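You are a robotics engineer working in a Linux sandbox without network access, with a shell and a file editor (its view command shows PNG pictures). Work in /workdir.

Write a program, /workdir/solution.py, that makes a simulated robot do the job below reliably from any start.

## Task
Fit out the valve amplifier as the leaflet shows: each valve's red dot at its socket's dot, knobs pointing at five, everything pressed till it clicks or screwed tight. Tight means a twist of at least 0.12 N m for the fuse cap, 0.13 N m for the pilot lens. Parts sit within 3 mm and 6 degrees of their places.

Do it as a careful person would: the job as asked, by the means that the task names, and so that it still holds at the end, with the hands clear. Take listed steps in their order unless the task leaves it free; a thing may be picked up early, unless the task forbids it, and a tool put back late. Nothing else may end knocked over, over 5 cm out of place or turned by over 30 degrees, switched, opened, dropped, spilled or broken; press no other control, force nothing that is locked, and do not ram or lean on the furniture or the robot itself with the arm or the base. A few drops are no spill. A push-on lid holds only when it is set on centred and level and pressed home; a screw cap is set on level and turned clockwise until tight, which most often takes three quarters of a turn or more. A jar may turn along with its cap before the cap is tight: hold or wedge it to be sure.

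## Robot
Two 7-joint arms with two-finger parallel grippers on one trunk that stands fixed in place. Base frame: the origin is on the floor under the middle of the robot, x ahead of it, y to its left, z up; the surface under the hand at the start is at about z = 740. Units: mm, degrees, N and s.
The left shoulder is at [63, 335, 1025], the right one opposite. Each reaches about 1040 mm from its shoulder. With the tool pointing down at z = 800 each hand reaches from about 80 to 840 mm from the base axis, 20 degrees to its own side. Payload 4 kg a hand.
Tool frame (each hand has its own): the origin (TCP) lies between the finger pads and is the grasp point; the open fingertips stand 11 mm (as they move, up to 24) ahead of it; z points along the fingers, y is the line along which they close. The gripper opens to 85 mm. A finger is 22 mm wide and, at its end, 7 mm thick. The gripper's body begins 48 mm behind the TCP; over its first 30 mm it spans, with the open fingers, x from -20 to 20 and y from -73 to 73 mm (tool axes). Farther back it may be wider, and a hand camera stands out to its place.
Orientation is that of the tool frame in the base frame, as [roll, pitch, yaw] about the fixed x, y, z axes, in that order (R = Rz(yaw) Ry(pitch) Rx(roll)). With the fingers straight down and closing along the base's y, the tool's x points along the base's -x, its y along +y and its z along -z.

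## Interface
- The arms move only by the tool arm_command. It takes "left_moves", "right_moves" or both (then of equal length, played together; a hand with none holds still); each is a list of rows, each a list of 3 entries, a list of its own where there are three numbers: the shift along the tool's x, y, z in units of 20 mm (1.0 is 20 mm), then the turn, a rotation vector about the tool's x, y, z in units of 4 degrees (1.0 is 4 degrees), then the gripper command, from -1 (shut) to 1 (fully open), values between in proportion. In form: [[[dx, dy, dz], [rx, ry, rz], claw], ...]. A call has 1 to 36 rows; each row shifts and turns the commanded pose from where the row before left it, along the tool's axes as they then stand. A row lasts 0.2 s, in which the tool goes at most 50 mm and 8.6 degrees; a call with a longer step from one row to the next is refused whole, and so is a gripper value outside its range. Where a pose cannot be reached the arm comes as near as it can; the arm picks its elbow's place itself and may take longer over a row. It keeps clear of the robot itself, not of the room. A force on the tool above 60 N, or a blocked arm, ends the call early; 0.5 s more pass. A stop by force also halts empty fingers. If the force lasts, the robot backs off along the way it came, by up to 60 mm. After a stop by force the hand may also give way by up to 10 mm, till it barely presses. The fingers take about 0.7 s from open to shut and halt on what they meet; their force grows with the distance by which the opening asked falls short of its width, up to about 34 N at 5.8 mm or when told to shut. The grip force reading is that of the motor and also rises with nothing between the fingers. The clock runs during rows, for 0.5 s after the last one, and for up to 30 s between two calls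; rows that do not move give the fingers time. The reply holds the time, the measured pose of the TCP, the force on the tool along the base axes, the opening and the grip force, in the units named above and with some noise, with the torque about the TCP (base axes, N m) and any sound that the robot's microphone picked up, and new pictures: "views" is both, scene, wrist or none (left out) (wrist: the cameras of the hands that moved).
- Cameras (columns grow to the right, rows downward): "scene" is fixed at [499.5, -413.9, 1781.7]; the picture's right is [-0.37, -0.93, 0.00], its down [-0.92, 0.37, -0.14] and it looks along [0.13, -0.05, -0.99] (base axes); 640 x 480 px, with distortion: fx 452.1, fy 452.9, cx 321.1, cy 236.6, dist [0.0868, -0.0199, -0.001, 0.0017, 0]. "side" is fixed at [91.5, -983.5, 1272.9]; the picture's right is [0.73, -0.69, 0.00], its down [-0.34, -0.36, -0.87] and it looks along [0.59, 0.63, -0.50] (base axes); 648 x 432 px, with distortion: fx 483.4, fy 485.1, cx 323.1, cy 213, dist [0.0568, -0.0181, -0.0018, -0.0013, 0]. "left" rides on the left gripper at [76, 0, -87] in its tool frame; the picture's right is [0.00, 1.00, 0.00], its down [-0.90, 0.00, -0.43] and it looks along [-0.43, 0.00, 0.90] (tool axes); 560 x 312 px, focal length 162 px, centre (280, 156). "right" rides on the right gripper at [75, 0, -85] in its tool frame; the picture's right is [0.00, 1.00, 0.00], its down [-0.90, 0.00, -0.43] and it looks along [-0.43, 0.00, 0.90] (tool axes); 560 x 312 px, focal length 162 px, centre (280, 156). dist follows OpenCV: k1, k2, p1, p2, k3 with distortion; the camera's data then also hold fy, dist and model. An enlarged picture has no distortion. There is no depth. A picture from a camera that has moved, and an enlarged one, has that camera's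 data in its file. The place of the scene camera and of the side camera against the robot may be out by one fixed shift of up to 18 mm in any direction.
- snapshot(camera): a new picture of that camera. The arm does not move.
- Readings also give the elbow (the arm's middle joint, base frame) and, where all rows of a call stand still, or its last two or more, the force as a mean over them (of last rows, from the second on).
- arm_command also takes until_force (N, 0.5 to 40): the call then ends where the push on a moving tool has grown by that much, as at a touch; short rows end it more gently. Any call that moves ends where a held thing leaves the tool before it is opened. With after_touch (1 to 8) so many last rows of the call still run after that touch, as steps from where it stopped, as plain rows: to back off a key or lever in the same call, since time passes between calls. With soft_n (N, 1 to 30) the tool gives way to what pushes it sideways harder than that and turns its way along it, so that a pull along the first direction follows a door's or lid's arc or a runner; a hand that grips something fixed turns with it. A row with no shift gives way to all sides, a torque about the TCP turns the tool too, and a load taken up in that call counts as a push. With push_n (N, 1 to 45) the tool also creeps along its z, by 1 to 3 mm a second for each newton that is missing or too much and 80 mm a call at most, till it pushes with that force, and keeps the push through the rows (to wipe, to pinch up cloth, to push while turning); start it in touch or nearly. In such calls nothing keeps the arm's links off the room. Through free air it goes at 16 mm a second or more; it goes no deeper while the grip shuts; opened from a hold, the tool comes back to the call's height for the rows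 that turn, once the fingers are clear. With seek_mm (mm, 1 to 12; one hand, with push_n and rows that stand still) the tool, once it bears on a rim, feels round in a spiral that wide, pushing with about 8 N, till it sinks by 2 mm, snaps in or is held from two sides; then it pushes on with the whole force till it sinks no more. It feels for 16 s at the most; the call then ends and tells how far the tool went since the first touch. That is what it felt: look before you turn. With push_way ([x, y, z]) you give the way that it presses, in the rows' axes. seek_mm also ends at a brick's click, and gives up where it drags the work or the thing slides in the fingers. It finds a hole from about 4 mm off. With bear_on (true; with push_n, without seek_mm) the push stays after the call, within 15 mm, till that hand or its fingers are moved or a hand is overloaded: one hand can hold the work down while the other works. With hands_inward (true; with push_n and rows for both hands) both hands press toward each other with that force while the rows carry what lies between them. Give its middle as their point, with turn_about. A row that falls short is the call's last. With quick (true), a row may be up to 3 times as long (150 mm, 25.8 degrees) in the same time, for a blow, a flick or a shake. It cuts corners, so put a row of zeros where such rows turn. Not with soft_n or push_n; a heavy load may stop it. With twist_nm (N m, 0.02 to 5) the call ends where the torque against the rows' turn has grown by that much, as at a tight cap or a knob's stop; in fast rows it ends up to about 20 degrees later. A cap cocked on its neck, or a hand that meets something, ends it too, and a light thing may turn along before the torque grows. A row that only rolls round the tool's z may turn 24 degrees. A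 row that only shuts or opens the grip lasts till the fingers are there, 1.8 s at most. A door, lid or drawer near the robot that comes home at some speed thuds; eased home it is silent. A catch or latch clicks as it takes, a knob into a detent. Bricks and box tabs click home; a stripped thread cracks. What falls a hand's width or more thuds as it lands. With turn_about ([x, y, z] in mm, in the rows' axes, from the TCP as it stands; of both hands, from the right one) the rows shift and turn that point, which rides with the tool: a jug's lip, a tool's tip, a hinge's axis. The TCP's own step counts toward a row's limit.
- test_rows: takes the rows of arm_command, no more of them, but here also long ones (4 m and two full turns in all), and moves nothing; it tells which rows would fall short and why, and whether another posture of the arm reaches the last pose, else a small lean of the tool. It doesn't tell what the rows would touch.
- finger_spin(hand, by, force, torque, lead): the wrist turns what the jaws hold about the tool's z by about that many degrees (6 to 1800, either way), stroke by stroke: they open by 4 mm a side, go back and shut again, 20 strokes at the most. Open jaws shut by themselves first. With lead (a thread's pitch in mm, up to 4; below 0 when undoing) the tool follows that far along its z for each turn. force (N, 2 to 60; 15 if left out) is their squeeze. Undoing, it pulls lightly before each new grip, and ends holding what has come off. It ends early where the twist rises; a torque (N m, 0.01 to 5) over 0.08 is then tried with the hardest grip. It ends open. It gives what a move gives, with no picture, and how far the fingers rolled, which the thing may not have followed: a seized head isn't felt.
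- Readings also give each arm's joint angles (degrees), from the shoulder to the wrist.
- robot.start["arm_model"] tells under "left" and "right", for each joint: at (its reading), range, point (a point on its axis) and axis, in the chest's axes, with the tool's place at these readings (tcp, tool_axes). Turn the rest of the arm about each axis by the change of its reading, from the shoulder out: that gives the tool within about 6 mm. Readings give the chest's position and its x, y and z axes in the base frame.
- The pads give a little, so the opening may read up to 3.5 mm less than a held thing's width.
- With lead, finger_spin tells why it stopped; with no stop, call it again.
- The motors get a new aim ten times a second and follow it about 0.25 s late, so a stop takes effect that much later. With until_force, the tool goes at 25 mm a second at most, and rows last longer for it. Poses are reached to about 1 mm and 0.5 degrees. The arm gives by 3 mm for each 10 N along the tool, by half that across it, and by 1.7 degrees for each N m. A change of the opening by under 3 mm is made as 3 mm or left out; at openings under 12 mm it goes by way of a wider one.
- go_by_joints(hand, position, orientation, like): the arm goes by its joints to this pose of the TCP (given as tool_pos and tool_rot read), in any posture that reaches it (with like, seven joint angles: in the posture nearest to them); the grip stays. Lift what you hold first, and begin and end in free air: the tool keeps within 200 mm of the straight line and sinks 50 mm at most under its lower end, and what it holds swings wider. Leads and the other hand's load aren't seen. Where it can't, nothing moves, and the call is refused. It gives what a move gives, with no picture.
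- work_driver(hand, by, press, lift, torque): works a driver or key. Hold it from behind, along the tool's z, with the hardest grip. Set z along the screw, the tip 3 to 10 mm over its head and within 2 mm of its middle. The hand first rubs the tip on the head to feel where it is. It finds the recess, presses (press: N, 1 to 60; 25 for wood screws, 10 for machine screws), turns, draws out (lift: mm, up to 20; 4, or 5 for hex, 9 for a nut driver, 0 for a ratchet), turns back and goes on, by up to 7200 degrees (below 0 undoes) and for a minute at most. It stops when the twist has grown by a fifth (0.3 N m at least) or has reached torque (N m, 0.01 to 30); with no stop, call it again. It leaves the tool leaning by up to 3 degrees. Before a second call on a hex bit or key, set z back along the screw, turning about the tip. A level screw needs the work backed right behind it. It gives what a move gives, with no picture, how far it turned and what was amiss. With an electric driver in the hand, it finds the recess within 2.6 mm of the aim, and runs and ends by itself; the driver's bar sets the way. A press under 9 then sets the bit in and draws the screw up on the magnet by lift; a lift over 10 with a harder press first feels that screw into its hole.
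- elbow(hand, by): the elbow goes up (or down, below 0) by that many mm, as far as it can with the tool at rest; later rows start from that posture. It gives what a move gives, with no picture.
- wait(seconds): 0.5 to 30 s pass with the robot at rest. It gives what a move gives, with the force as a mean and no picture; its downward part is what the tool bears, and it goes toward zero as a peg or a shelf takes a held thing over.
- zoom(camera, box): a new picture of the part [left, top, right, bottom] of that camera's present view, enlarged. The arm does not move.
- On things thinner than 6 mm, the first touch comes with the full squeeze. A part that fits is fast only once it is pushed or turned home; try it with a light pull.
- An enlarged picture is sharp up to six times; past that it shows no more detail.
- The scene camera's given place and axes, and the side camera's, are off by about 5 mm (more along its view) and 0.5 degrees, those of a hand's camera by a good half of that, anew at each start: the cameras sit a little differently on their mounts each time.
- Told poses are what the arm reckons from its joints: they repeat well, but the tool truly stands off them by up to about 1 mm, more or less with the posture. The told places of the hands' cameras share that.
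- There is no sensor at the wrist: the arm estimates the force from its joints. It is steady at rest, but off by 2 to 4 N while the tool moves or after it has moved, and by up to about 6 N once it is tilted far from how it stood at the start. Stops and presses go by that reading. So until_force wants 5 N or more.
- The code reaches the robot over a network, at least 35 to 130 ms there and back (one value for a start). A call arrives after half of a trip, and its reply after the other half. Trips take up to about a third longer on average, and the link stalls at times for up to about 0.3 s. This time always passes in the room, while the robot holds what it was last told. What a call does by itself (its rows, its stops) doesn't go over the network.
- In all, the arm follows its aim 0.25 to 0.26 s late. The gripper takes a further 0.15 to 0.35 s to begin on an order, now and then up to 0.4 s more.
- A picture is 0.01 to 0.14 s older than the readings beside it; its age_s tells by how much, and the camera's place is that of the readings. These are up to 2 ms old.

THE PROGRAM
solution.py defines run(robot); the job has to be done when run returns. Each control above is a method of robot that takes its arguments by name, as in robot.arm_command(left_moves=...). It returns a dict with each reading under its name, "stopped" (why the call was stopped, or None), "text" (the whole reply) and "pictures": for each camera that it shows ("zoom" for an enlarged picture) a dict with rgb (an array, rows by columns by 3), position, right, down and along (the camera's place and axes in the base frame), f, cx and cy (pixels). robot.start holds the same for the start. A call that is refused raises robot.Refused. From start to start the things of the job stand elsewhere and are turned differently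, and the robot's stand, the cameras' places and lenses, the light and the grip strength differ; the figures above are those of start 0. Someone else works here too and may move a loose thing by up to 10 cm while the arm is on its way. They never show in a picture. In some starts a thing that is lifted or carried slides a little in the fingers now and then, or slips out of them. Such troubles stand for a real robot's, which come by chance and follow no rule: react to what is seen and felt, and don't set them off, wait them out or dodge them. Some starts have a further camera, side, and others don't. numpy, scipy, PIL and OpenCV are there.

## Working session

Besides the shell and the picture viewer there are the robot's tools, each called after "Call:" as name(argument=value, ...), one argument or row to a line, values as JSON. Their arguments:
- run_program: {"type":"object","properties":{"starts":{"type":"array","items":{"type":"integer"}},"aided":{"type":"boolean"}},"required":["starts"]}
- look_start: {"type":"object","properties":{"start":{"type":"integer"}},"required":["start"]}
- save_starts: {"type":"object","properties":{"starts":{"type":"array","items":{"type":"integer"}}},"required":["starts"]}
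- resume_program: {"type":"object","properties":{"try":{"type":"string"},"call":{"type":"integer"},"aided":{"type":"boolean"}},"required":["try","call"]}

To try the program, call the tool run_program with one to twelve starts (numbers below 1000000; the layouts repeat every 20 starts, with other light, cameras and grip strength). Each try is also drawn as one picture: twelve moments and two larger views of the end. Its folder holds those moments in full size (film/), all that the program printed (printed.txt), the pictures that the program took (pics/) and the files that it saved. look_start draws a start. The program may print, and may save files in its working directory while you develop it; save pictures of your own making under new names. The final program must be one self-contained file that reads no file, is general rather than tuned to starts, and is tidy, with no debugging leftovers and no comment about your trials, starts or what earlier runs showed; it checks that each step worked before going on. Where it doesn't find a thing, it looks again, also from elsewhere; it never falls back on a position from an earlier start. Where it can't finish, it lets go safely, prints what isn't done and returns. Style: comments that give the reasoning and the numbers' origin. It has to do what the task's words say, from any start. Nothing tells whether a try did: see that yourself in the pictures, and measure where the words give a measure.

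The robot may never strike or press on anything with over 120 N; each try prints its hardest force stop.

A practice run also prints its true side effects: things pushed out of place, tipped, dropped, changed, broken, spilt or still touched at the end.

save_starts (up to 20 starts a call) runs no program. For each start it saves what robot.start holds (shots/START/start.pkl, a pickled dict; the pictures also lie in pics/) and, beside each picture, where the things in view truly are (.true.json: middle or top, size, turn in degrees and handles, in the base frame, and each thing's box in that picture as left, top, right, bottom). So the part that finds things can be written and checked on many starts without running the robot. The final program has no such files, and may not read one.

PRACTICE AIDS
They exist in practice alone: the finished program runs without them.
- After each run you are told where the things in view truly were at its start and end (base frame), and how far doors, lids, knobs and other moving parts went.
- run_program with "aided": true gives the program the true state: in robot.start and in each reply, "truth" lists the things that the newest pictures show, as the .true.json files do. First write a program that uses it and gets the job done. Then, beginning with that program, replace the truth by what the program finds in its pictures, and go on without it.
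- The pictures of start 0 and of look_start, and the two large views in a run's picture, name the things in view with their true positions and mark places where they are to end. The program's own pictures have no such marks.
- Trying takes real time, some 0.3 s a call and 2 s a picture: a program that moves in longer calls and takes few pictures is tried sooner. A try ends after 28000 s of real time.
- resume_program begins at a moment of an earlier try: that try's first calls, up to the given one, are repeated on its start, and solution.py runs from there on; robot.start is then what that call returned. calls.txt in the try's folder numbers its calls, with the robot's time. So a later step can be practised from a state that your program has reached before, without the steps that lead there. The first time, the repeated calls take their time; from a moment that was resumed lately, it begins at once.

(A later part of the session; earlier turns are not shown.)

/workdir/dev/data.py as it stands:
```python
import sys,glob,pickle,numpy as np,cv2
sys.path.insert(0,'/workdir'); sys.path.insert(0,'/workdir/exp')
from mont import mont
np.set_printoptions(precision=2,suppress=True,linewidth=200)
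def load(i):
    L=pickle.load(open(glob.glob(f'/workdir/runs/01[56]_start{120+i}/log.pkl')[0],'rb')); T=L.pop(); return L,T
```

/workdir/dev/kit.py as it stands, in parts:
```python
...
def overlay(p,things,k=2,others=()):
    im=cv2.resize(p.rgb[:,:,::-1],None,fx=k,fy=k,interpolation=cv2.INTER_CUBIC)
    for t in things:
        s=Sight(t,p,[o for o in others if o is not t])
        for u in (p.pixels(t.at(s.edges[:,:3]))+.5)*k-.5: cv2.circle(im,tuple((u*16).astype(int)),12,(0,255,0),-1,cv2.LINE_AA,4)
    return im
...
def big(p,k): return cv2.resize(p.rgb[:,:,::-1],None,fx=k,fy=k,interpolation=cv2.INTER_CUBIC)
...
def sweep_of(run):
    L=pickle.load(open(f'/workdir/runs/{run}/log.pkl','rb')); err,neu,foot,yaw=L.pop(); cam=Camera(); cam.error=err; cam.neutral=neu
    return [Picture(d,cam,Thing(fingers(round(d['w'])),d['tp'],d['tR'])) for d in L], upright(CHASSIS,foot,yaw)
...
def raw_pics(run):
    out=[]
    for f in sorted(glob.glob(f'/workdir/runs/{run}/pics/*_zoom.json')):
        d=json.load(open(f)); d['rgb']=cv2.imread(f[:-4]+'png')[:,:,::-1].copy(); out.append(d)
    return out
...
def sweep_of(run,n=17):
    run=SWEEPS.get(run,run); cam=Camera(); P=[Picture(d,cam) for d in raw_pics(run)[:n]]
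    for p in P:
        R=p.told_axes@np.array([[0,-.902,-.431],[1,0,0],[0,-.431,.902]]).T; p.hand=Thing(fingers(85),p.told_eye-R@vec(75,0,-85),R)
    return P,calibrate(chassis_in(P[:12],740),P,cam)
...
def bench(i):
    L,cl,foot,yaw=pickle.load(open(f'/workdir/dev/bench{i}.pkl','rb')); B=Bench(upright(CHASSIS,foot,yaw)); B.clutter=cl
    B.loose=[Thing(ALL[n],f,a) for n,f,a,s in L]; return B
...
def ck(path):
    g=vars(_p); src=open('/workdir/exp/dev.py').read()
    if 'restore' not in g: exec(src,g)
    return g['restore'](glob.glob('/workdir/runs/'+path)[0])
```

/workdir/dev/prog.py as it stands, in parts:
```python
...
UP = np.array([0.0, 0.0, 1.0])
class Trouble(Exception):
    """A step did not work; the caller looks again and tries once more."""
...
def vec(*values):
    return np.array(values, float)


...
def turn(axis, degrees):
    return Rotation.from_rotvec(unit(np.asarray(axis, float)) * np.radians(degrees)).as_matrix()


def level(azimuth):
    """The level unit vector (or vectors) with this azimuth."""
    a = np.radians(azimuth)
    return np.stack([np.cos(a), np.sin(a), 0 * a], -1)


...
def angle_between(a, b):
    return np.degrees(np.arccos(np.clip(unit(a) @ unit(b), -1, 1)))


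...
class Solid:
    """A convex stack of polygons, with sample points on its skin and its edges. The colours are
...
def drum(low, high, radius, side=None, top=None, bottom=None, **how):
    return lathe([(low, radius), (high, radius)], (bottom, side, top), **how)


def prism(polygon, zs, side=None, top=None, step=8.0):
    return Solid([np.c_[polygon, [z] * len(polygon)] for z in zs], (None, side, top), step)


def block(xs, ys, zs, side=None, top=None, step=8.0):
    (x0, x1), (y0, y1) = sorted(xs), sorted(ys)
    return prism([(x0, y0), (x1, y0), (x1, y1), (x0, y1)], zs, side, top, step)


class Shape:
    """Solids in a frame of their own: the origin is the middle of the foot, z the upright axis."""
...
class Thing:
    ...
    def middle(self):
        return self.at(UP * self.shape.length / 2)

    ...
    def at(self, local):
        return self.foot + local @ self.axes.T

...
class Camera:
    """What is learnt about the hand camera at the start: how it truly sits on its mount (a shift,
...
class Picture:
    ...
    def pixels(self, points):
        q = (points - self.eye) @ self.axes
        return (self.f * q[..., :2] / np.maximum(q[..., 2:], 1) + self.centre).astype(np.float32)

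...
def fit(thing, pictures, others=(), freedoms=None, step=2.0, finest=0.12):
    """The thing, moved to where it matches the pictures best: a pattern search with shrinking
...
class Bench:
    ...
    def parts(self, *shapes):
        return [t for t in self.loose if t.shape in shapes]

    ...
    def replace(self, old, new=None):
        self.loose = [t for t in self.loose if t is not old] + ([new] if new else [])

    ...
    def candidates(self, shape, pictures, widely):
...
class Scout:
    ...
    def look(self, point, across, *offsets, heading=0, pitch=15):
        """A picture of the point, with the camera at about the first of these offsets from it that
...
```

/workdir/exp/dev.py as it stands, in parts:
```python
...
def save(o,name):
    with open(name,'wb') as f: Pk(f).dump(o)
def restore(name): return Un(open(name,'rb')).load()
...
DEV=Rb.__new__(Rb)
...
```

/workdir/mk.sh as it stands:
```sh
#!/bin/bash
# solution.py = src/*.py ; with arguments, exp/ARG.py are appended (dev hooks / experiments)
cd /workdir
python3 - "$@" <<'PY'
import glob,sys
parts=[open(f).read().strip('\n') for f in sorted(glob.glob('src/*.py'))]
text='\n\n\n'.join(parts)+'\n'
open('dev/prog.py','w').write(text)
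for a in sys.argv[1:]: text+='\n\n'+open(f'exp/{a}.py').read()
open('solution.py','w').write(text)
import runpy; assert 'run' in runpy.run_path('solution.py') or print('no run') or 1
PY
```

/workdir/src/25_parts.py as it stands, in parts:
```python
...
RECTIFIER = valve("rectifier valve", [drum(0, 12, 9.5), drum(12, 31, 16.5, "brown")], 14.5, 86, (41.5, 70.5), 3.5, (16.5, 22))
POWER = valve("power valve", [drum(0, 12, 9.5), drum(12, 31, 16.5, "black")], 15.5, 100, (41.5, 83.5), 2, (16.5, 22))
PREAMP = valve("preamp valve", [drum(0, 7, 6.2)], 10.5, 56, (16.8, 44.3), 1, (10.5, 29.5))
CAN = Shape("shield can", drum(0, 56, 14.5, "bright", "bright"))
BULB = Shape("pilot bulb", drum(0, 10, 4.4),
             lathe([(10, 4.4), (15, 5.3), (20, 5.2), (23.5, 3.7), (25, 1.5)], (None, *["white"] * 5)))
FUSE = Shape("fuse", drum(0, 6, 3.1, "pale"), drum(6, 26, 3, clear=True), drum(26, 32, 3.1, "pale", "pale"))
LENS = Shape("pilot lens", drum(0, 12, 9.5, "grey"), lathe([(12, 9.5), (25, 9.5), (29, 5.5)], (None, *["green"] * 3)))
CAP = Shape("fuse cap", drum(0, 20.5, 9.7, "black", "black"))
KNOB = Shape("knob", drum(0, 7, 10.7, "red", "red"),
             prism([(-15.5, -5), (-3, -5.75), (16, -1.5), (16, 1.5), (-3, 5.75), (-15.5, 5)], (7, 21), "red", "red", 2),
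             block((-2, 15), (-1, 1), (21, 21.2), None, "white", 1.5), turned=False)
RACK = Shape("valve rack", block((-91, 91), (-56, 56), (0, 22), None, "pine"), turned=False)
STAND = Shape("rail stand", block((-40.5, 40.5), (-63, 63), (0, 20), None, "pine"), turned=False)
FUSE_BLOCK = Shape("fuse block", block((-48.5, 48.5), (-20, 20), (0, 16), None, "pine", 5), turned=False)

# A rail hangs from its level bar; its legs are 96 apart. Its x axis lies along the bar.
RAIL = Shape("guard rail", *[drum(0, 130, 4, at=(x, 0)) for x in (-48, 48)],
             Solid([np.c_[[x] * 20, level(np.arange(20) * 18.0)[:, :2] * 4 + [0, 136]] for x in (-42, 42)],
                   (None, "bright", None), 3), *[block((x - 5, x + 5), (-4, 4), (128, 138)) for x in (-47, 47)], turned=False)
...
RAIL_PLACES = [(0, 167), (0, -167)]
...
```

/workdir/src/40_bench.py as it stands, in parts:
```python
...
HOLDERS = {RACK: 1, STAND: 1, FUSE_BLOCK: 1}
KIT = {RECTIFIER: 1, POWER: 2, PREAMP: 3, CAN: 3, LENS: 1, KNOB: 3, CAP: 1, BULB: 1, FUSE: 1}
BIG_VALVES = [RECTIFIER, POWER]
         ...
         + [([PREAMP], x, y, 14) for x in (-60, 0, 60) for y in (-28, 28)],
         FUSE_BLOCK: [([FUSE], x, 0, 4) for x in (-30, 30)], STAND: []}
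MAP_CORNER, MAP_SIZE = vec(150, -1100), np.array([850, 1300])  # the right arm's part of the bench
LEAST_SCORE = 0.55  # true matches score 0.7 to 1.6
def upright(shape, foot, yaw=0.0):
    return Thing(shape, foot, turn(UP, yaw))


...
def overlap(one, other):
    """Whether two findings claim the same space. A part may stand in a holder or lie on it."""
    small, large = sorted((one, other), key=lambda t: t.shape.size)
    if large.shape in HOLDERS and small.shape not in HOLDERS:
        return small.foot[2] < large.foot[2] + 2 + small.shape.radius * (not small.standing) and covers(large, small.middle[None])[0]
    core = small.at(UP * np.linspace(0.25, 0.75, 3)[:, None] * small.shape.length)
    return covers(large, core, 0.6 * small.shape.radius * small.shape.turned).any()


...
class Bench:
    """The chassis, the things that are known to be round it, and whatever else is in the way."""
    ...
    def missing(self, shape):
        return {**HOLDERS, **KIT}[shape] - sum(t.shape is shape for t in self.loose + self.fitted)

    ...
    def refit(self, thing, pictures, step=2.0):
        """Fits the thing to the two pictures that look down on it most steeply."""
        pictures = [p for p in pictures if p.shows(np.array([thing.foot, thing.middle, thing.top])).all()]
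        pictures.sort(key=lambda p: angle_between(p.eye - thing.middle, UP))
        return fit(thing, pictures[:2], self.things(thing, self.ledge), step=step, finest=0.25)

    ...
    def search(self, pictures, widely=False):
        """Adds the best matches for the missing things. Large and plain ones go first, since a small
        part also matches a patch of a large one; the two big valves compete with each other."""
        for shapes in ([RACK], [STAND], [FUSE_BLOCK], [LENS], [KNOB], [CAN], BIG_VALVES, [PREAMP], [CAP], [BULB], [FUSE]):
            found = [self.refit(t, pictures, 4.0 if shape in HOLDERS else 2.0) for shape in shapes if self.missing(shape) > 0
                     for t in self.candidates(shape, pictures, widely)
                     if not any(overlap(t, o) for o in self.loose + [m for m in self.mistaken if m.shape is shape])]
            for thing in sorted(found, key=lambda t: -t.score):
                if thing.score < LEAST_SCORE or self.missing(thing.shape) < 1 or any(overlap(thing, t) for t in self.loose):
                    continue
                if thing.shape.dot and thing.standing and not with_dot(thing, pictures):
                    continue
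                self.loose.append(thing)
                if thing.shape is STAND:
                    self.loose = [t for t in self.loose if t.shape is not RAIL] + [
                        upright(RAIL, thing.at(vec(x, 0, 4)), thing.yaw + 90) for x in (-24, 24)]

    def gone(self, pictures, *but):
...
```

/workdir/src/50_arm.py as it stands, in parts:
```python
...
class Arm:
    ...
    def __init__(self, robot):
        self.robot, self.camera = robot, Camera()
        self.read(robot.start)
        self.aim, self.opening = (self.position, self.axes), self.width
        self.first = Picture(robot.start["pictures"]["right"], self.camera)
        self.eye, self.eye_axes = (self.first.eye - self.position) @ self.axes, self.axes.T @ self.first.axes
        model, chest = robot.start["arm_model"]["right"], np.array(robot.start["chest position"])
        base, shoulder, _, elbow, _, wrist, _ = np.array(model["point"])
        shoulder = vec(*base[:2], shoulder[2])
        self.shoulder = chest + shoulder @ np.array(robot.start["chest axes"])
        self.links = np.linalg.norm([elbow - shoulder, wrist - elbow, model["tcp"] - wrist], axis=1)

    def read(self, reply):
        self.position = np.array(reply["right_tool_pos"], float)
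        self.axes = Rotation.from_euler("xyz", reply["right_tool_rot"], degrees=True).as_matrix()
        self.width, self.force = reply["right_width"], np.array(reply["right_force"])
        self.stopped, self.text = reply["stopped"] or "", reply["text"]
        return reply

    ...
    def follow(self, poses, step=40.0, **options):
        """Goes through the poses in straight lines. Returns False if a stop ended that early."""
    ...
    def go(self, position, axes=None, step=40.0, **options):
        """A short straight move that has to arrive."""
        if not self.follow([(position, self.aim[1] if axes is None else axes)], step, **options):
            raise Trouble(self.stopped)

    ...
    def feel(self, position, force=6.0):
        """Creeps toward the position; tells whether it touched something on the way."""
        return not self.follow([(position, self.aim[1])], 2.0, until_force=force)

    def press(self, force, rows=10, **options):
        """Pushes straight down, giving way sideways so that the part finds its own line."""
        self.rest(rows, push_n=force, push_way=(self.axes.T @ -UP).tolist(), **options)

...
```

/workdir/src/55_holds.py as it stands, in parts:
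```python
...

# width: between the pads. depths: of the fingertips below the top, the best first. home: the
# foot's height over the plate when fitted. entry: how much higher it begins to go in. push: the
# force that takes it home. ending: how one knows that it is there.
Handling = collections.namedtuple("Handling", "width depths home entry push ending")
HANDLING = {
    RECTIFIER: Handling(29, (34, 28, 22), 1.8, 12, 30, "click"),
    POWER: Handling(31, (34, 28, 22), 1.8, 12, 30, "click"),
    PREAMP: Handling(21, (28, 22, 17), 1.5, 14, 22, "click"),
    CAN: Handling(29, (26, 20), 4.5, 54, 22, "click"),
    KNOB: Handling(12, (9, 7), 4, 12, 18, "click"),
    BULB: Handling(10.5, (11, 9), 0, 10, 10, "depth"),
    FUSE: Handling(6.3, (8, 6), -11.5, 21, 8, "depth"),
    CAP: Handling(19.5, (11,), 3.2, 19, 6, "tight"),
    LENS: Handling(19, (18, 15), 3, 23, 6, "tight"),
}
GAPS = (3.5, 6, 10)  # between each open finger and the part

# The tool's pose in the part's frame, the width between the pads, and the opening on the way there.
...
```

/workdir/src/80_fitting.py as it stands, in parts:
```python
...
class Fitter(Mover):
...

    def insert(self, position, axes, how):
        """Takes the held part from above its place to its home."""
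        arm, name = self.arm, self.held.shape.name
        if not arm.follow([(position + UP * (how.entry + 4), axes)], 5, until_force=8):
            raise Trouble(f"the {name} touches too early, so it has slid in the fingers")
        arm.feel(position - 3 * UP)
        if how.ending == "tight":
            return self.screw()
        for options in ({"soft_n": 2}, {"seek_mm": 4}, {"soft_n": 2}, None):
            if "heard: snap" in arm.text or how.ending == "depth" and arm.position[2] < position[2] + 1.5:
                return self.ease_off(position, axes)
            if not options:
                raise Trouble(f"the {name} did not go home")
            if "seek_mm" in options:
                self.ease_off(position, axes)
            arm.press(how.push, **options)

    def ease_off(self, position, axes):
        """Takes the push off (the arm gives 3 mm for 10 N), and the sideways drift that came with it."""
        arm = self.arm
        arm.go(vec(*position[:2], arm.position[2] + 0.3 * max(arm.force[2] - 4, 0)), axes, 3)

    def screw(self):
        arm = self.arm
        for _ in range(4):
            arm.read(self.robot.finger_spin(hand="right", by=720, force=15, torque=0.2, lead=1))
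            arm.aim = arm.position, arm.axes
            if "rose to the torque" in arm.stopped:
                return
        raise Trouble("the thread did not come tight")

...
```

View /workdir/v/a.png

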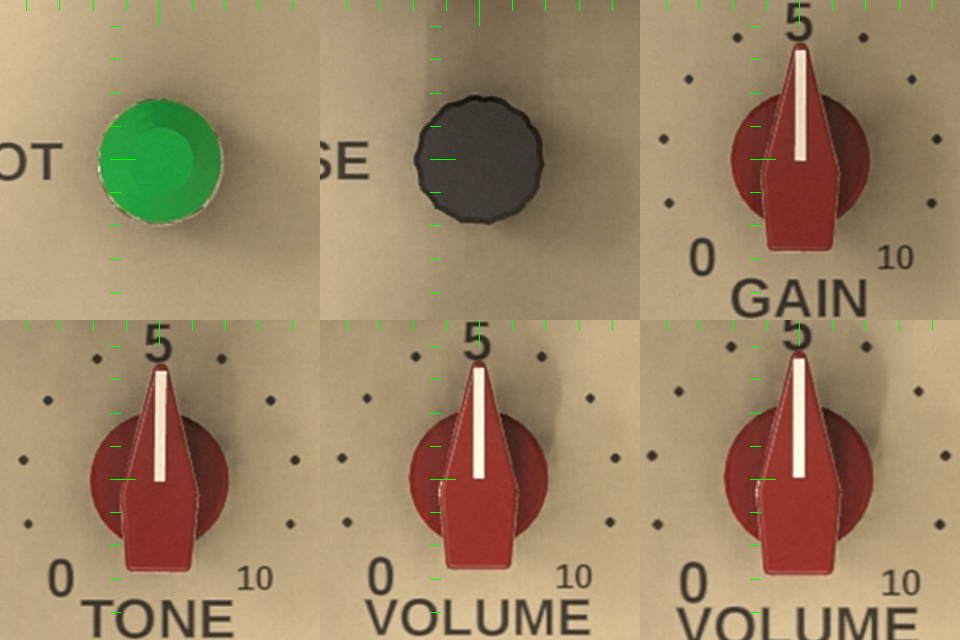

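```bash
cd /workdir && cat > dev/ed.py <<'E'
def sub(path,old,new,n=1):
    path='/workdir/'+path; s=open(path).read(); assert s.count(old)>=1,(path,old); open(path,'w').write(s.replace(old,new,n))
def between(path,a,b,new):
    path='/workdir/'+path; s=open(path).read(); i=s.index(a); j=s.index(b,i) if b else len(s); open(path,'w').write(s[:i]+new+s[j:])
E
cd dev && python3 - <<'E'
from ed import *
between('src/25_parts.py','KNOB =','RACK =','''KNOB = Shape("knob", drum(0, 7, 11.1, "red", "red"),
             prism([(-13.6, -5), (-2.5, -5.75), (17.5, -1.2), (17.5, 1.2), (-2.5, 5.75), (-13.6, 5)], (7, 21), "red", "red", 2),
             block((0, 16.4), (-0.9, 0.9), (21, 21.2), None, "white", 1.5), turned=False)
''')
between('src/55_holds.py','# width: between','GAPS =','''# width: between the pads. depths: of the fingertips below the top, the best first. home: the
# foot's height over the plate when fitted. entry: how much higher it may first touch something.
# loose: how much higher it rests in its hole before it is pushed. push: the force that takes it
# home. ending: how one knows that it is there.
Handling = collections.namedtuple("Handling", "width depths home entry loose push ending")
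HANDLING = {
    RECTIFIER: Handling(29, (34, 28, 22), 1.8, 12, 9, 30, "click"),
    POWER: Handling(31, (34, 28, 22), 1.8, 12, 9, 30, "click"),
    PREAMP: Handling(21, (28, 22, 17), 1.5, 14, 6, 22, "click"),
    CAN: Handling(29, (26, 20), 4.5, 54, 1.5, 22, "click"),
    KNOB: Handling(12, (9, 7), 4, 12, 2, 18, "click"),
    BULB: Handling(10.5, (11, 9), 0, 10, 0, 10, "depth"),
    FUSE: Handling(6.3, (8, 6), -11.5, 21, 0, 8, "depth"),
    CAP: Handling(19.5, (11,), 3.2, 19, 4, 6, "tight"),
    LENS: Handling(19, (18, 15), 3, 23, 6, 6, "tight"),
}
''')
between('src/80_fitting.py','    def insert(','    def screw(','''    def insert(self, position, axes, how):
        """Takes the held part from above its place to its home. The holes leave about 0.6 mm of play,
        so a part often lands on the rim. It feels for its hole lightly: a firm push there would tilt it."""
        arm, name = self.arm, self.held.shape.name
        if not arm.follow([(position + UP * (how.entry + 4), axes)], 5, until_force=8):
            raise Trouble(f"the {name} touches too early, so it has slid in the fingers")
        arm.feel(position - 3 * UP)
        if how.ending == "tight":
            return self.screw()
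        for reach in (2, 4):
            if arm.position[2] > position[2] + how.loose + 2 and not arm.clicked:
                arm.press(8, seek_mm=reach)
                found = arm.position[2] < position[2] + how.loose + 2
                position = position + found * (arm.position - position) * [0.5, 0.5, 0]
                self.ease_off(position, axes)
        if arm.position[2] > position[2] + how.loose + 5.5:
            raise Trouble(f"the {name} does not find its hole")
        for options in ({"soft_n": 2}, {"seek_mm": 2}, {}):
            if how.ending == "click" and not arm.clicked:
                arm.press(how.push, **options)
                self.ease_off(position, axes)
        if how.ending == "click" and not arm.clicked:
            raise Trouble(f"the {name} does not click home")

    def ease_off(self, position, axes):
        """Takes the push off (the arm gives 3 mm for 10 N), and the sideways drift that came with it."""
        arm = self.arm
        arm.go(vec(*position[:2], arm.position[2] + 0.3 * max(arm.force[2] - 4, 0)), axes, 3)

''')
sub('src/80_fitting.py','''        arm, name = self.arm, self.held.shape.name
''','''        arm, name = self.arm, self.held.shape.name
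        arm.clicked = False
''')
sub('src/50_arm.py','''        self.stopped, self.text = reply["stopped"] or "", reply["text"]
''','''        self.stopped = reply["stopped"] or ""
        self.clicked |= "heard: snap" in reply["text"]
''')
sub('src/50_arm.py','''        self.robot, self.camera = robot, Camera()
''','''        self.robot, self.camera, self.clicked = robot, Camera(), False
''')
E
cd .. && cat > exp/e21.py <<'E'
def run(robot):
    DEV.__init__(robot); J=restore('/workdir/runs/031_start180/ck_575.pkl'); DEV.calls=575; arm=J.arm; arm.clicked=False
    V=[]
    for r in J.bench.parts(RAIL):
        V.append(J.look(r.top,130,170*UP)); V.append(J.look(r.middle,190,vec(-170,0,150)))
    for p in RAIL_PLACES:
        V.append(J.look(J.bench.chassis.at(vec(*p,0)),130,220*UP))
    save((J,V,DEV.truth),'ck_%d.pkl'%DEV.calls); print(DEV.calls)
E
./mk.sh dev e21
```

```text
(no output)
```

Call:
resume_program(
  try="031_start180",
  call=575,
  aided=true,
)

```text
start 180: the program crashed; ended at 1532 s after 4 calls; force stops 2, the hardest at 77 N; side effects: none; picture: runs/033_start180/film.png
truly, at the start (base frame, mm): glass fuse middle [659.0, -757.0, 760.0], turned -75.0 degrees; pilot bulb middle [451.0, -706.0, 752.0], turned -8.0 degrees; guard rail middle [805.0, -179.0, 814.0], turned 0.0 degrees; guard rail middle [853.0, -180.0, 814.0], turned 0.0 degrees; rectifier valve middle [717.0, -192.0, 791.0], turned -65.0 degrees; power valve middle [657.0, -192.0, 798.0], turned -130.0 degrees; power valve middle [488.0, -140.0, 756.0], turned 52.0 degrees; preamp valve middle [716.0, -248.0, 782.0], turned -120.0 degrees; shield can middle [535.0, -373.0, 754.0], turned -19.0 degrees; preamp valve middle [656.0, -248.0, 782.0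], turned -45.0 degrees; shield can middle [504.0, -288.0, 754.0], turned 133.0 degrees; preamp valve middle [522.0, -233.0, 750.0], turned 163.0 degrees; shield can middle [559.0, -447.0, 754.0], turned 109.0 degrees; pointer knob middle [519.0, -527.0, 750.0], turned 77.0 degrees; pointer knob middle [586.0, -546.0, 750.0], turned 44.0 degrees; pointer knob middle [466.0, -533.0, 750.0], turned -35.0 degrees
truly, at the end (base frame, mm): glass fuse middle [659.0, -757.0, 760.0], turned -75.0 degrees; pilot bulb middle [451.0, -706.0, 752.0], turned -8.0 degrees; guard rail middle [805.0, -179.0, 814.0], turned 0.0 degrees; guard rail middle [853.0, -180.0, 814.0], turned 0.0 degrees; rectifier valve middle [795.0, -443.0, 838.0], turned -91.0 degrees; power valve middle [796.0, -545.0, 846.0], turned -85.0 degrees; power valve middle [795.0, -494.0, 845.0], turned -90.0 degrees; preamp valve middle [733.0, -520.0, 823.0], turned -90.0 degrees; shield can middle [734.0, -470.0, 826.0], turned -156.0 degrees; preamp valve middle [733.0, -470.0, 825.0], turned -77.0 degrees; shield can middle [501.0, -291.0, 754.0], turned -137.0 degrees; preamp valve middle [734.0, -574.0, 823.0], turned -90.0 degrees; shield can middle [579.0, -436.0, 754.0], turned 35.0 degrees; pointer knob middle [519.0, -527.0, 750.0], turned 77.0 degrees; pointer knob middle [586.0, -546.0, 750.0], turned 44.0 degrees; pointer knob middle [466.0, -533.0, 750.0], turned -35.0 degrees
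Traceback (most recent call last):
  File "solution.py", line 1647, in run
    V.append(J.look(r.top,130,170*UP)); V.append(J.look(r.middle,190,vec(-170,0,150)))
                                                 ~~~~~~^^^^^^^^^^^^^^^^^^^^^^^^^^^^^^
  File "solution.py", line 1135, in look
    raise Trouble("the camera can't get there")
<run_path>.Trouble: the camera can't get there
```

```bash
cd /workdir && cat > dev/t27.py <<'E'
from kit import *
J,V,T=ck('033_start180/ck_*.pkl'); R=J.bench.parts(RAIL)
print([(r.middle,r.yaw) for r in R],[(t['centre'],t['size']) for t in T if 'rail' in t['name']],[v.eye for v in V])
ims=[overlay(v,R,1.15) for v in V[:4]]
for v,p in zip(V[4:],RAIL_PLACES):
    im=big(v,1.15)
    for x in (-48,48):
        for u in (v.pixels(J.bench.chassis.at(vec(p[0]+x,p[1],0)+level(np.arange(0,360,30))*4.6))+.5)*1.15-.5: cv2.circle(im,tuple((u*16).astype(int)),10,(0,255,0),-1,cv2.LINE_AA,4)
    ims.append(im)
cv2.imwrite('/workdir/v/a.png',np.vstack([np.hstack(ims[k:k+2]) for k in (0,2,4)]))
E
cd dev && python3 t27.py
```

```text
Traceback (most recent call last):
  File "/workdir/dev/t27.py", line 2, in <module>
    J,V,T=ck('033_start180/ck_*.pkl'); R=J.bench.parts(RAIL)
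          ~~^^^^^^^^^^^^^^^^^^^^^^^^^
  File "/workdir/dev/kit.py", line 88, in ck
    return g['restore'](glob.glob('/workdir/runs/'+path)[0])
                        ~~~~~~~~~~~~~~~~~~~~~~~~~~~~~~~~^^^
IndexError: list index out of range
```

View /workdir/v/a.png

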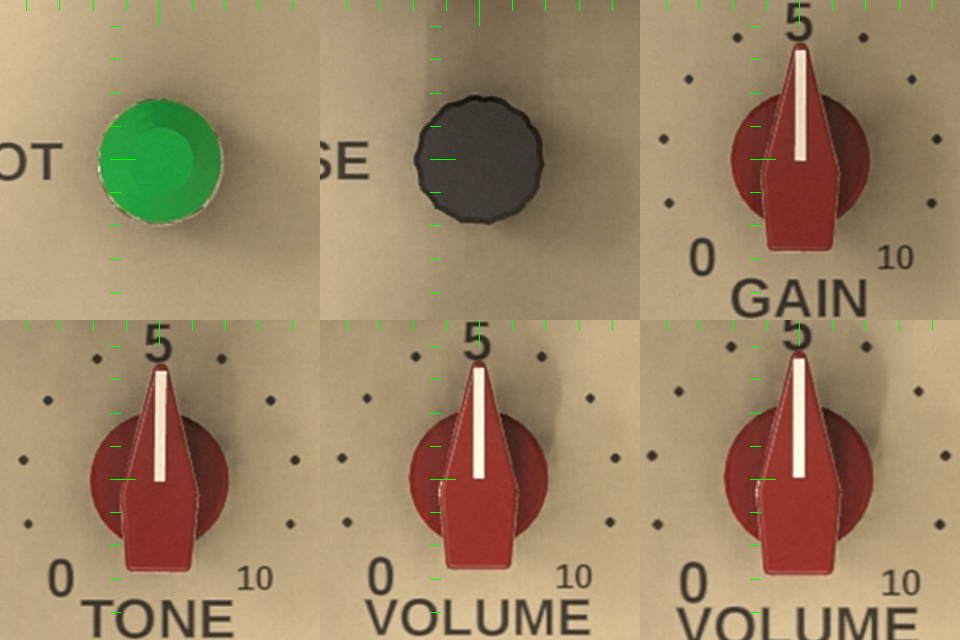

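```bash
cd /workdir && sed -i 's#031_start180/ck_575#026_start180/ck_107#; s/DEV.calls=575/DEV.calls=107/; s/vec(-170,0,150)/vec(-200,0,220)/; s/J=restore(\(.*\)); DEV.calls/J=restore(\1); J=J[0] if isinstance(J,tuple) else J; DEV.calls/' exp/e21.py && ./mk.sh dev e21; sed -i 's/033_start/034_start/' dev/t27.py
```

```text
(no output)
```

Call:
resume_program(
  try="026_start180",
  call=107,
  aided=true,
)

```text
start 180: the program ran to its end; ended at 236 s after 14 calls; force stops 0; side effects: none; picture: runs/034_start180/film.png
truly, at the start (base frame, mm): glass fuse middle [659.0, -757.0, 760.0], turned -75.0 degrees; pilot bulb middle [451.0, -706.0, 752.0], turned -8.0 degrees; guard rail middle [805.0, -179.0, 814.0], turned 0.0 degrees; guard rail middle [853.0, -180.0, 814.0], turned 0.0 degrees; rectifier valve middle [717.0, -192.0, 791.0], turned -65.0 degrees; power valve middle [657.0, -192.0, 798.0], turned -130.0 degrees; power valve middle [488.0, -140.0, 756.0], turned 52.0 degrees; preamp valve middle [716.0, -248.0, 782.0], turned -120.0 degrees; shield can middle [535.0, -373.0, 754.0], turned -19.0 degrees; preamp valve middle [656.0, -248.0, 782.0], turned -45.0 degrees; shield can middle [504.0, -288.0, 754.0], turned 133.0 degrees; preamp valve middle [522.0, -233.0, 750.0], turned 163.0 degrees; shield can middle [559.0, -447.0, 754.0], turned 109.0 degrees; pointer knob middle [519.0, -527.0, 750.0], turned 77.0 degrees; pointer knob middle [586.0, -546.0, 750.0], turned 44.0 degrees; pointer knob middle [466.0, -533.0, 750.0], turned -35.0 degrees
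truly, at the end (base frame, mm): glass fuse middle [659.0, -757.0, 760.0], turned -75.0 degrees; pilot bulb middle [451.0, -706.0, 752.0], turned -8.0 degrees; guard rail middle [805.0, -179.0, 814.0], turned 0.0 degrees; guard rail middle [853.0, -180.0, 814.0], turned 0.0 degrees; rectifier valve middle [717.0, -192.0, 791.0], turned -65.0 degrees; power valve middle [657.0, -192.0, 798.0], turned -130.0 degrees; power valve middle [488.0, -140.0, 756.0], turned 52.0 degrees; preamp valve middle [716.0, -248.0, 782.0], turned -120.0 degrees; shield can middle [535.0, -373.0, 754.0], turned -19.0 degrees; preamp valve middle [656.0, -248.0, 782.0], turned -45.0 degrees; shield can middle [504.0, -288.0, 754.0], turned 133.0 degrees; preamp valve middle [522.0, -233.0, 750.0], turned 163.0 degrees; shield can middle [559.0, -447.0, 754.0], turned 109.0 degrees; pointer knob middle [519.0, -527.0, 750.0], turned 77.0 degrees; pointer knob middle [586.0, -546.0, 750.0], turned 44.0 degrees; pointer knob middle [466.0, -533.0, 750.0], turned -35.0 degrees
121
```

```bash
cd /workdir/dev && python3 t27.py
```

```text
[(array([ 849.7, -225.2,  814. ]), np.float64(179.66814793140566)), (array([ 850. , -177.2,  814. ]), np.float64(179.66814793140566))] [([805.0, -179.0, 814.0], [8.0, 105.0, 140.0]), ([853.0, -180.0, 814.0], [8.0, 105.0, 140.0])] [array([ 848.9, -224.5, 1053.9]), array([ 649.9, -224.9, 1032.4]), array([ 849.1, -176.4, 1053.5]), array([ 649.8, -176.7, 1032.1]), array([ 738.8, -322.9, 1013.3]), array([ 739.1, -656.4, 1012.4])]
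```

View /workdir/v/a.png

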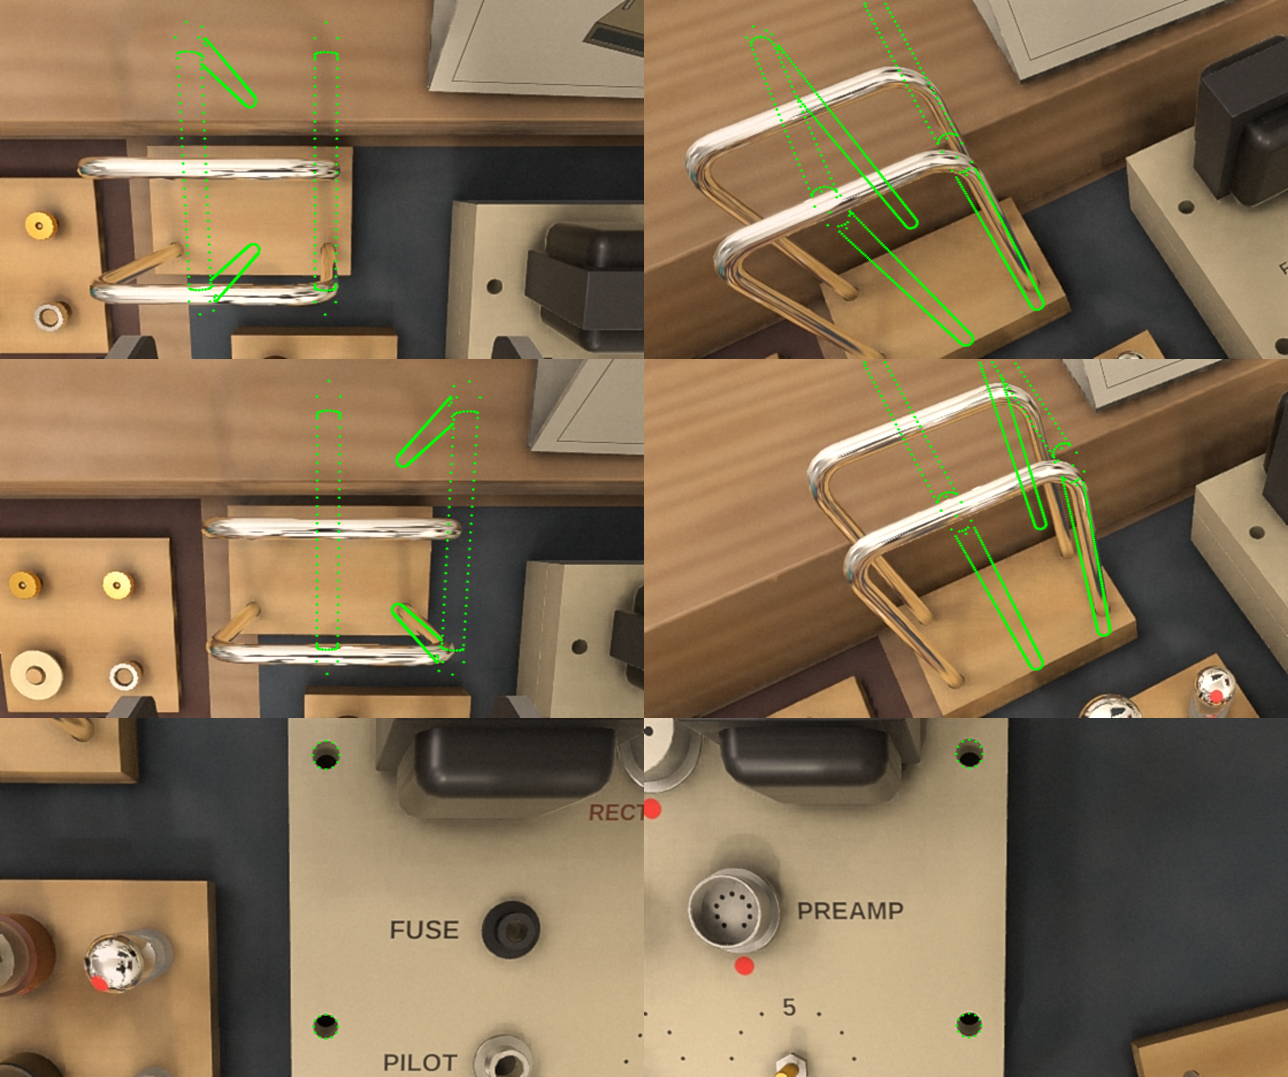

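```bash
cd /workdir/dev && python3 - <<'E'
from ed import *
between('src/25_parts.py','# A rail hangs','PLATE =','''

def rod(start, end):
    """A piece of a rail's chromed tube, in its x-z plane."""
    ring = level(np.arange(20) * 18.0) @ turn([0, 1, 0], np.degrees(np.arctan2(end[0] - start[0], end[1] - start[1]))).T * 4
    return Solid([ring + (x, 0, z) for x, z in (start, end)], (None, "bright", None), 3)


# A rail's x axis lies along its bar.
RAIL = Shape("guard rail", *[drum(0, 127, 4, at=(x, 0)) for x in (-48, 48)], rod((-39, 136), (39, 136)),
             rod((-47, 128), (-39, 136)), rod((39, 136), (47, 128)), turned=False)

''')
sub('src/25_parts.py','turned=False)\n\n\n\ndef rod','turned=False)\n\n\ndef rod')
sub('src/40_bench.py','BULB: 1, FUSE: 1}','BULB: 1, FUSE: 1, RAIL: 2}')
sub('src/40_bench.py','''         FUSE_BLOCK: [([FUSE], x, 0, 4) for x in (-30, 30)], STAND: []}''','''         FUSE_BLOCK: [([FUSE], x, 0, 4) for x in (-30, 30)], STAND: []}''')
sub('src/40_bench.py','''                self.loose.append(thing)
                if thing.shape is STAND:
                    self.loose = [t for t in self.loose if t.shape is not RAIL] + [
                        upright(RAIL, thing.at(vec(x, 0, 4)), thing.yaw + 90) for x in (-24, 24)]
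''','''                if thing.shape is STAND and len(self.rails_in(thing, pictures)) < self.missing(RAIL) - widely:
                    continue  # the ledge is of nearly the same wood
                self.loose.append(thing)
            for stand in self.parts(STAND) if shapes == [STAND] else []:
                self.loose += self.rails_in(stand, pictures)[:self.missing(RAIL)]

    def rails_in(self, stand, pictures):
        """The rails that are in the stand and not known yet, the best match first."""
        rails = [self.refit(upright(RAIL, stand.at(vec(x, 0, 4)), stand.yaw + 90), pictures, 4.0) for x in (-24, 24)]
        return sorted((r for r in rails if r.score > LEAST_SCORE and not any(overlap(r, t) for t in self.parts(RAIL))), key=lambda r: -r.score)
''')
sub('src/40_bench.py','''    if large.shape in HOLDERS and small.shape not in HOLDERS:''','''    if {one.shape, other.shape} == {STAND, RAIL}:
        return False
    if large.shape in HOLDERS and small.shape not in HOLDERS:''')
E
cd .. && ./mk.sh && cat > dev/t28.py <<'E'
from kit import *
for i in [int(a) for a in sys.argv[1:]]:
    if i==20:
        J=ck('026_start180/ck_107.pkl'); J=J[0] if isinstance(J,tuple) else J; P=[Picture(d,J.arm.camera) for d in raw_pics('026_start180')[:12]]; ch=J.bench.chassis; i=0
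    else: P,ch=sweep_of(i); P=P[:12]
    B=Bench(ch); B.missing=lambda s,m=B.missing:m(s) if s in (RACK,STAND,RAIL) else 0
    B.search(P); T=[]
    for f in glob.glob(f'/workdir/shots/{i}/pics/*.true.json'):
        d=json.load(open(f)); T+=[t for t in (d if isinstance(d,list) else d['things']) if 'rail' in t['name']]
    print(i,[round(s.score,2) for s in B.parts(STAND)],[(round(r.score,2),T and min((vec(*t['centre'])-r.middle for t in T),key=np.linalg.norm).round(1).tolist()) for r in B.parts(RAIL)])
E
cd dev; cat all.sh; (python3 t28.py 20 0 1 2 3 4 5 6 7 8 9 & python3 t28.py 10 11 12 13 14 15 16 17 18 19; wait) | sed 's/np.float64//g'
```

```text
no run
#!/bin/bash
cd /workdir/dev; export OMP_NUM_THREADS=1 OPENBLAS_NUM_THREADS=1
python3 $1 0 1 2 3 4 5 6 7 8 9 > /tmp/o1 2>&1 & python3 $1 10 11 12 13 14 15 16 17 18 19 > /tmp/o2 2>&1; wait; cat /tmp/o1 /tmp/o2
10 [(1.42)] [((1.47), [0.9, 3.1, 0.6]), ((1.41), [0.7, 4.0, 0.6])]
11 [(1.13)] [((1.46), [0.8, -0.4, -0.6]), ((1.3), [0.6, -0.5, -0.6])]
12 [(1.44)] [((1.34), [-0.9, 1.6, 0.4]), ((1.3), [0.5, -0.3, 0.4])]
13 [(1.43)] [((1.43), [0.1, 1.1, -2.7]), ((1.19), [-0.2, 1.0, -2.7])]
14 [(1.44)] [((1.28), [0.3, -0.4, -0.3]), ((1.21), [1.2, 3.5, -0.3])]
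15 [(1.36)] [((1.4), [0.0, 0.8, -0.7]), ((1.26), [-0.2, 1.1, -0.7])]
16 [(1.54)] [((1.24), [0.4, 0.8, 0.1]), ((1.21), [0.4, 2.6, 0.1])]
17 [(1.45)] [((1.41), [-0.3, 4.3, -0.0]), ((1.28), [-0.9, 4.4, -0.0])]
18 [(1.51)] [((1.35), [0.4, 3.2, -0.5]), ((1.22), [-0.1, 3.2, -0.5])]
19 [(1.52)] [((1.26), [0.3, -0.1, -0.2]), ((1.14), [-0.5, 2.8, -0.2])]
0 [] []
0 [] []
1 [(1.43)] [((1.38), [0.1, -0.2, -0.5]), ((1.29), [0.8, 3.6, -0.5])]
2 [(1.68)] [((1.24), [-0.7, -1.3, -1.8]), ((1.11), [-0.3, -3.6, -1.8])]
3 [(1.32)] [((1.4), [-0.5, 2.5, -0.9]), ((1.32), [-0.5, 2.3, -0.9])]
4 [] []
5 [(1.4)] [((1.45), [0.5, 1.2, 0.4]), ((1.39), [0.5, 3.0, 0.4])]
6 [] []
7 [(1.23)] [((1.41), [0.3, 3.7, -0.8]), ((1.3), [-0.3, 3.3, -0.8])]
8 [(1.39)] [((1.37), [0.3, 0.7, 0.2]), ((1.28), [0.3, 4.5, 0.2])]
9 [(1.55)] [((1.36), [1.1, 0.1, 0.9]), ((1.28), [0.5, 2.2, 0.9])]
```

```bash
cd /workdir/dev && cat > t29.py <<'E'
from kit import *
ims=[]
for i in (0,4,6,17):
    P,ch=sweep_of(i); P=P[:12]; B=Bench(ch)
    B.missing=lambda s,m=B.missing:m(s) if s in (RACK,) else 0
    B.search(P); del B.missing
    C=[B.refit(t,P,4.0) for t in B.candidates(STAND,P,False)]
    print(i,[(c.foot[:2].round().tolist(),round(c.yaw),round(c.score,2),[round(B.refit(upright(RAIL,c.at(vec(x,0,4)),c.yaw+90),P,4.).score,2) for x in (-24,24)]) for c in C[:4]])
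    c=max(C,key=lambda c:c.score); R=[B.refit(upright(RAIL,c.at(vec(x,0,4)),c.yaw+90),P,4.) for x in (-24,24)]
    p=min(P,key=lambda p:angle_between(p.eye-c.middle,UP)); ims.append(overlay(p,R+[c],1.15))
J,V,T=ck('034_start180/ck_*.pkl'); R=[fit(upright(RAIL,vec(x,-182,744),90),[V[2]]) for x in (805,853)]; print([(r.middle,r.score) for r in R])
ims+=[overlay(V[2],R,1.15),overlay(V[3],R,1.15)]
cv2.imwrite('/workdir/v/a.png',np.vstack([np.hstack(ims[k:k+2]) for k in (0,2,4)]))
E
python3 t29.py | sed 's/np.float64//g'
```

```text
0 [([828.0, -179.0], 0, (1.34), [(1.23), -1.0]), ([683.0, -771.0], 15, (0.19), [(-0.74), (-0.75)]), ([850.0, -203.0], 89, (1.03), [-1.0, -1.0])]
4 [([829.0, -217.0], -2, (1.51), [(1.1), -1.0]), ([675.0, -725.0], 159, (0.58), [(-0.76), (-0.79)]), ([860.0, -233.0], 47, (0.76), [(-0.28), -1.0])]
6 [([828.0, -196.0], 2, (1.5), [(1.23), -1.0]), ([793.0, -219.0], 92, (0.44), [(-0.59), (-0.56)]), ([572.0, -755.0], 168, (0.13), [(-0.52), (-0.77)]), ([827.0, -218.0], 94, (0.6), [(-0.21), (-0.11)])]
17 [([821.0, -197.0], 13, (1.45), [(1.26), (1.37)]), ([760.0, -185.0], 99, (0.26), [(-0.75), (-0.57)]), ([586.0, -748.0], 162, (0.13), [(-0.72), (-0.7)]), ([861.0, -162.0], 112, (0.52), [-1.0, -1.0])]
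[(array([ 805. , -177.9,  814. ]), (1.2805909437469323)), (array([ 852.5, -177.9,  814. ]), (1.3808982995717654))]
```

View /workdir/v/a.png

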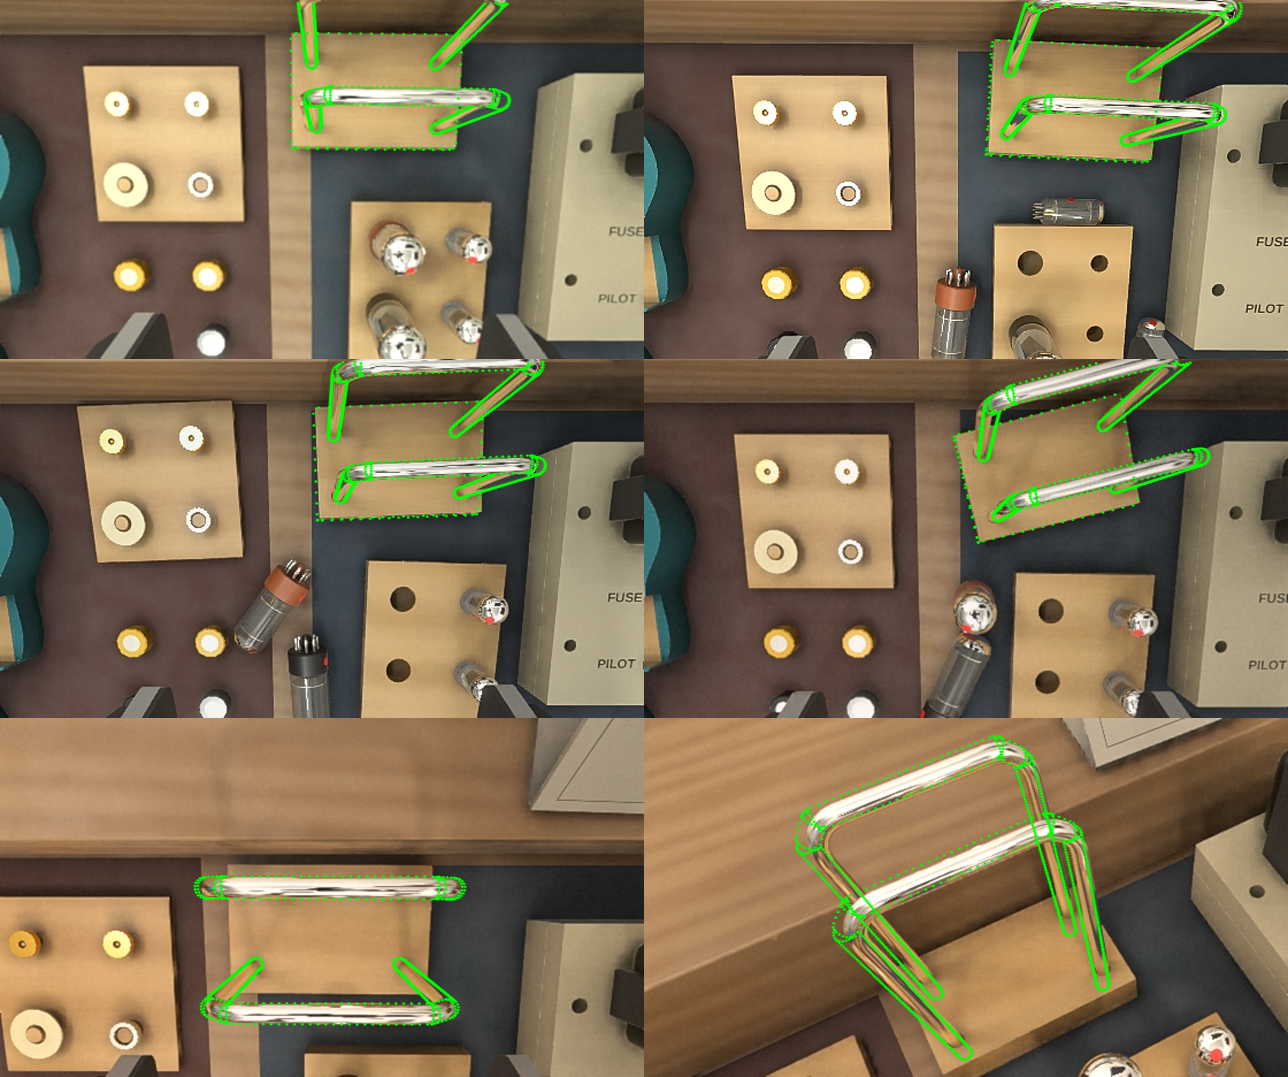

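```bash
cd /workdir/dev && python3 - <<'E'
from ed import *
between('src/25_parts.py',"# A rail's x axis",'PLATE =','''# A rail's x axis lies along its bar. Its bends have a radius of 16.
BEND = [(32, 136), (40, 133.9), (45.9, 128), (48, 120)]
RAIL = Shape("guard rail", *[drum(0, 120, 4, at=(x, 0)) for x in (-48, 48)],
             *map(rod, ARCH := [(-x, z) for x, z in BEND[::-1]] + BEND, ARCH[1:]), turned=False)

'''.replace("BEND = [(32, 136), (40, 133.9), (45.9, 128), (48, 120)]","ARCH = [(-48, 120), (-45.9, 128), (-40, 133.9), (-32, 136), (32, 136), (40, 133.9), (45.9, 128), (48, 120)]").replace("ARCH := [(-x, z) for x, z in BEND[::-1]] + BEND","ARCH"))
sub('src/40_bench.py','''if thing.shape is STAND and len(self.rails_in(thing, pictures)) < self.missing(RAIL) - widely:''','''if thing.shape is STAND and self.missing(RAIL) > widely and not any(r.score > 0 for r in self.rails_in(thing, pictures)):''')
sub('src/40_bench.py','''        """The rails that are in the stand and not known yet, the best match first."""''','''        """The rails in the stand that are not known yet, the best match first and those out of sight last."""''')
sub('src/40_bench.py','''        return sorted((r for r in rails if r.score > LEAST_SCORE and not any(overlap(r, t) for t in self.parts(RAIL))), key=lambda r: -r.score)''','''        rails = [r for r in rails if not -1 < r.score < LEAST_SCORE and not any(overlap(r, t) for t in self.parts(RAIL))]
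        return sorted(rails, key=lambda r: -r.score)''')
E
cd .. && ./mk.sh && cd dev && (python3 t28.py 20 0 1 4 6 7 8 & python3 t28.py 10 14 17 18 19; wait) | sed 's/np.float64//g'; cat > t29.py <<'E'
from kit import *
J,V,T=ck('034_start180/ck_*.pkl')
for v in ([0],[2],[3],[2,3]):
  for y in (-183,-176):
    R=[fit(upright(RAIL,vec(x,y,744),90),[V[k] for k in v]) for x in (805,853)]; print(v,[(r.middle[:2],round(r.yaw,1),round(r.score,2)) for r in R])
R=[fit(upright(RAIL,vec(x,y,744),90),[V[2]]) for x in (805,853)]
cv2.imwrite('/workdir/v/a.png',np.hstack([overlay(V[2],R,2)[:,300:900],overlay(V[3],R,2)[:,250:900]]))
E
python3 t29.py | sed 's/np.float64//g'
```

```text
no run
10 [(1.42)] [((1.5), [0.7, 1.9, 0.6]), ((1.37), [0.7, 4.5, 0.6])]
14 [(1.44)] [((1.32), [0.3, 0.3, -0.3]), ((1.26), [0.7, 0.8, -0.3])]
17 [(1.45)] [((1.38), [0.4, 1.0, -0.0]), ((1.26), [0.4, -0.3, -0.0])]
18 [(1.51)] [((1.37), [0.4, 1.9, -0.5]), ((1.23), [-0.1, 1.9, -0.5])]
19 [(1.52)] [((1.28), [0.3, -1.4, -0.2]), ((1.15), [0.0, -0.4, -0.2])]
0 [] []
0 [(1.34)] [((1.26), [1.2, 1.3, 0.6]), (-1.0, [1.0, 0.6, 0.6])]
1 [(1.43)] [((1.42), [0.1, 0.3, -0.5]), ((1.29), [0.1, 0.8, -0.5])]
4 [(1.51)] [((1.14), [0.1, -1.5, 0.3]), (-1.0, [0.1, -1.1, 0.3])]
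6 [(1.5)] [((1.26), [-0.7, 1.1, -0.6]), (-1.0, [0.0, -1.1, -0.6])]
7 [(1.23)] [((1.41), [0.8, 0.2, -0.8]), ((1.32), [-0.0, 1.5, -0.8])]
8 [(1.39)] [((1.4), [0.1, -0.6, 0.2]), ((1.27), [0.0, 1.8, 0.2])]
[0] [(array([ 804.6, -178.6]), (89.1), (1.27)), (array([ 852.8, -179.1]), (89.7), (1.33))]
[0] [(array([ 804.6, -178.6]), (89.1), (1.27)), (array([ 852.8, -179.1]), (89.7), (1.33))]
[2] [(array([ 804.9, -178.4]), (89.9), (1.3)), (array([ 852.5, -178.9]), (89.8), (1.38))]
[2] [(array([ 804.9, -178.4]), (89.9), (1.3)), (array([ 852.5, -178.9]), (89.8), (1.38))]
[3] [(array([ 804. , -179.5]), (90.7), (0.83)), (array([ 851.9, -179.9]), (89.5), (0.78))]
[3] [(array([ 804. , -179.5]), (90.7), (0.83)), (array([ 851.9, -179.9]), (89.5), (0.78))]
[2, 3] [(array([ 804.4, -179.2]), (89.3), (1.05)), (array([ 852.5, -179.9]), (89.8), (1.04))]
[2, 3] [(array([ 804.4, -179.2]), (89.3), (1.05)), (array([ 852.5, -179.9]), (89.8), (1.04))]
```

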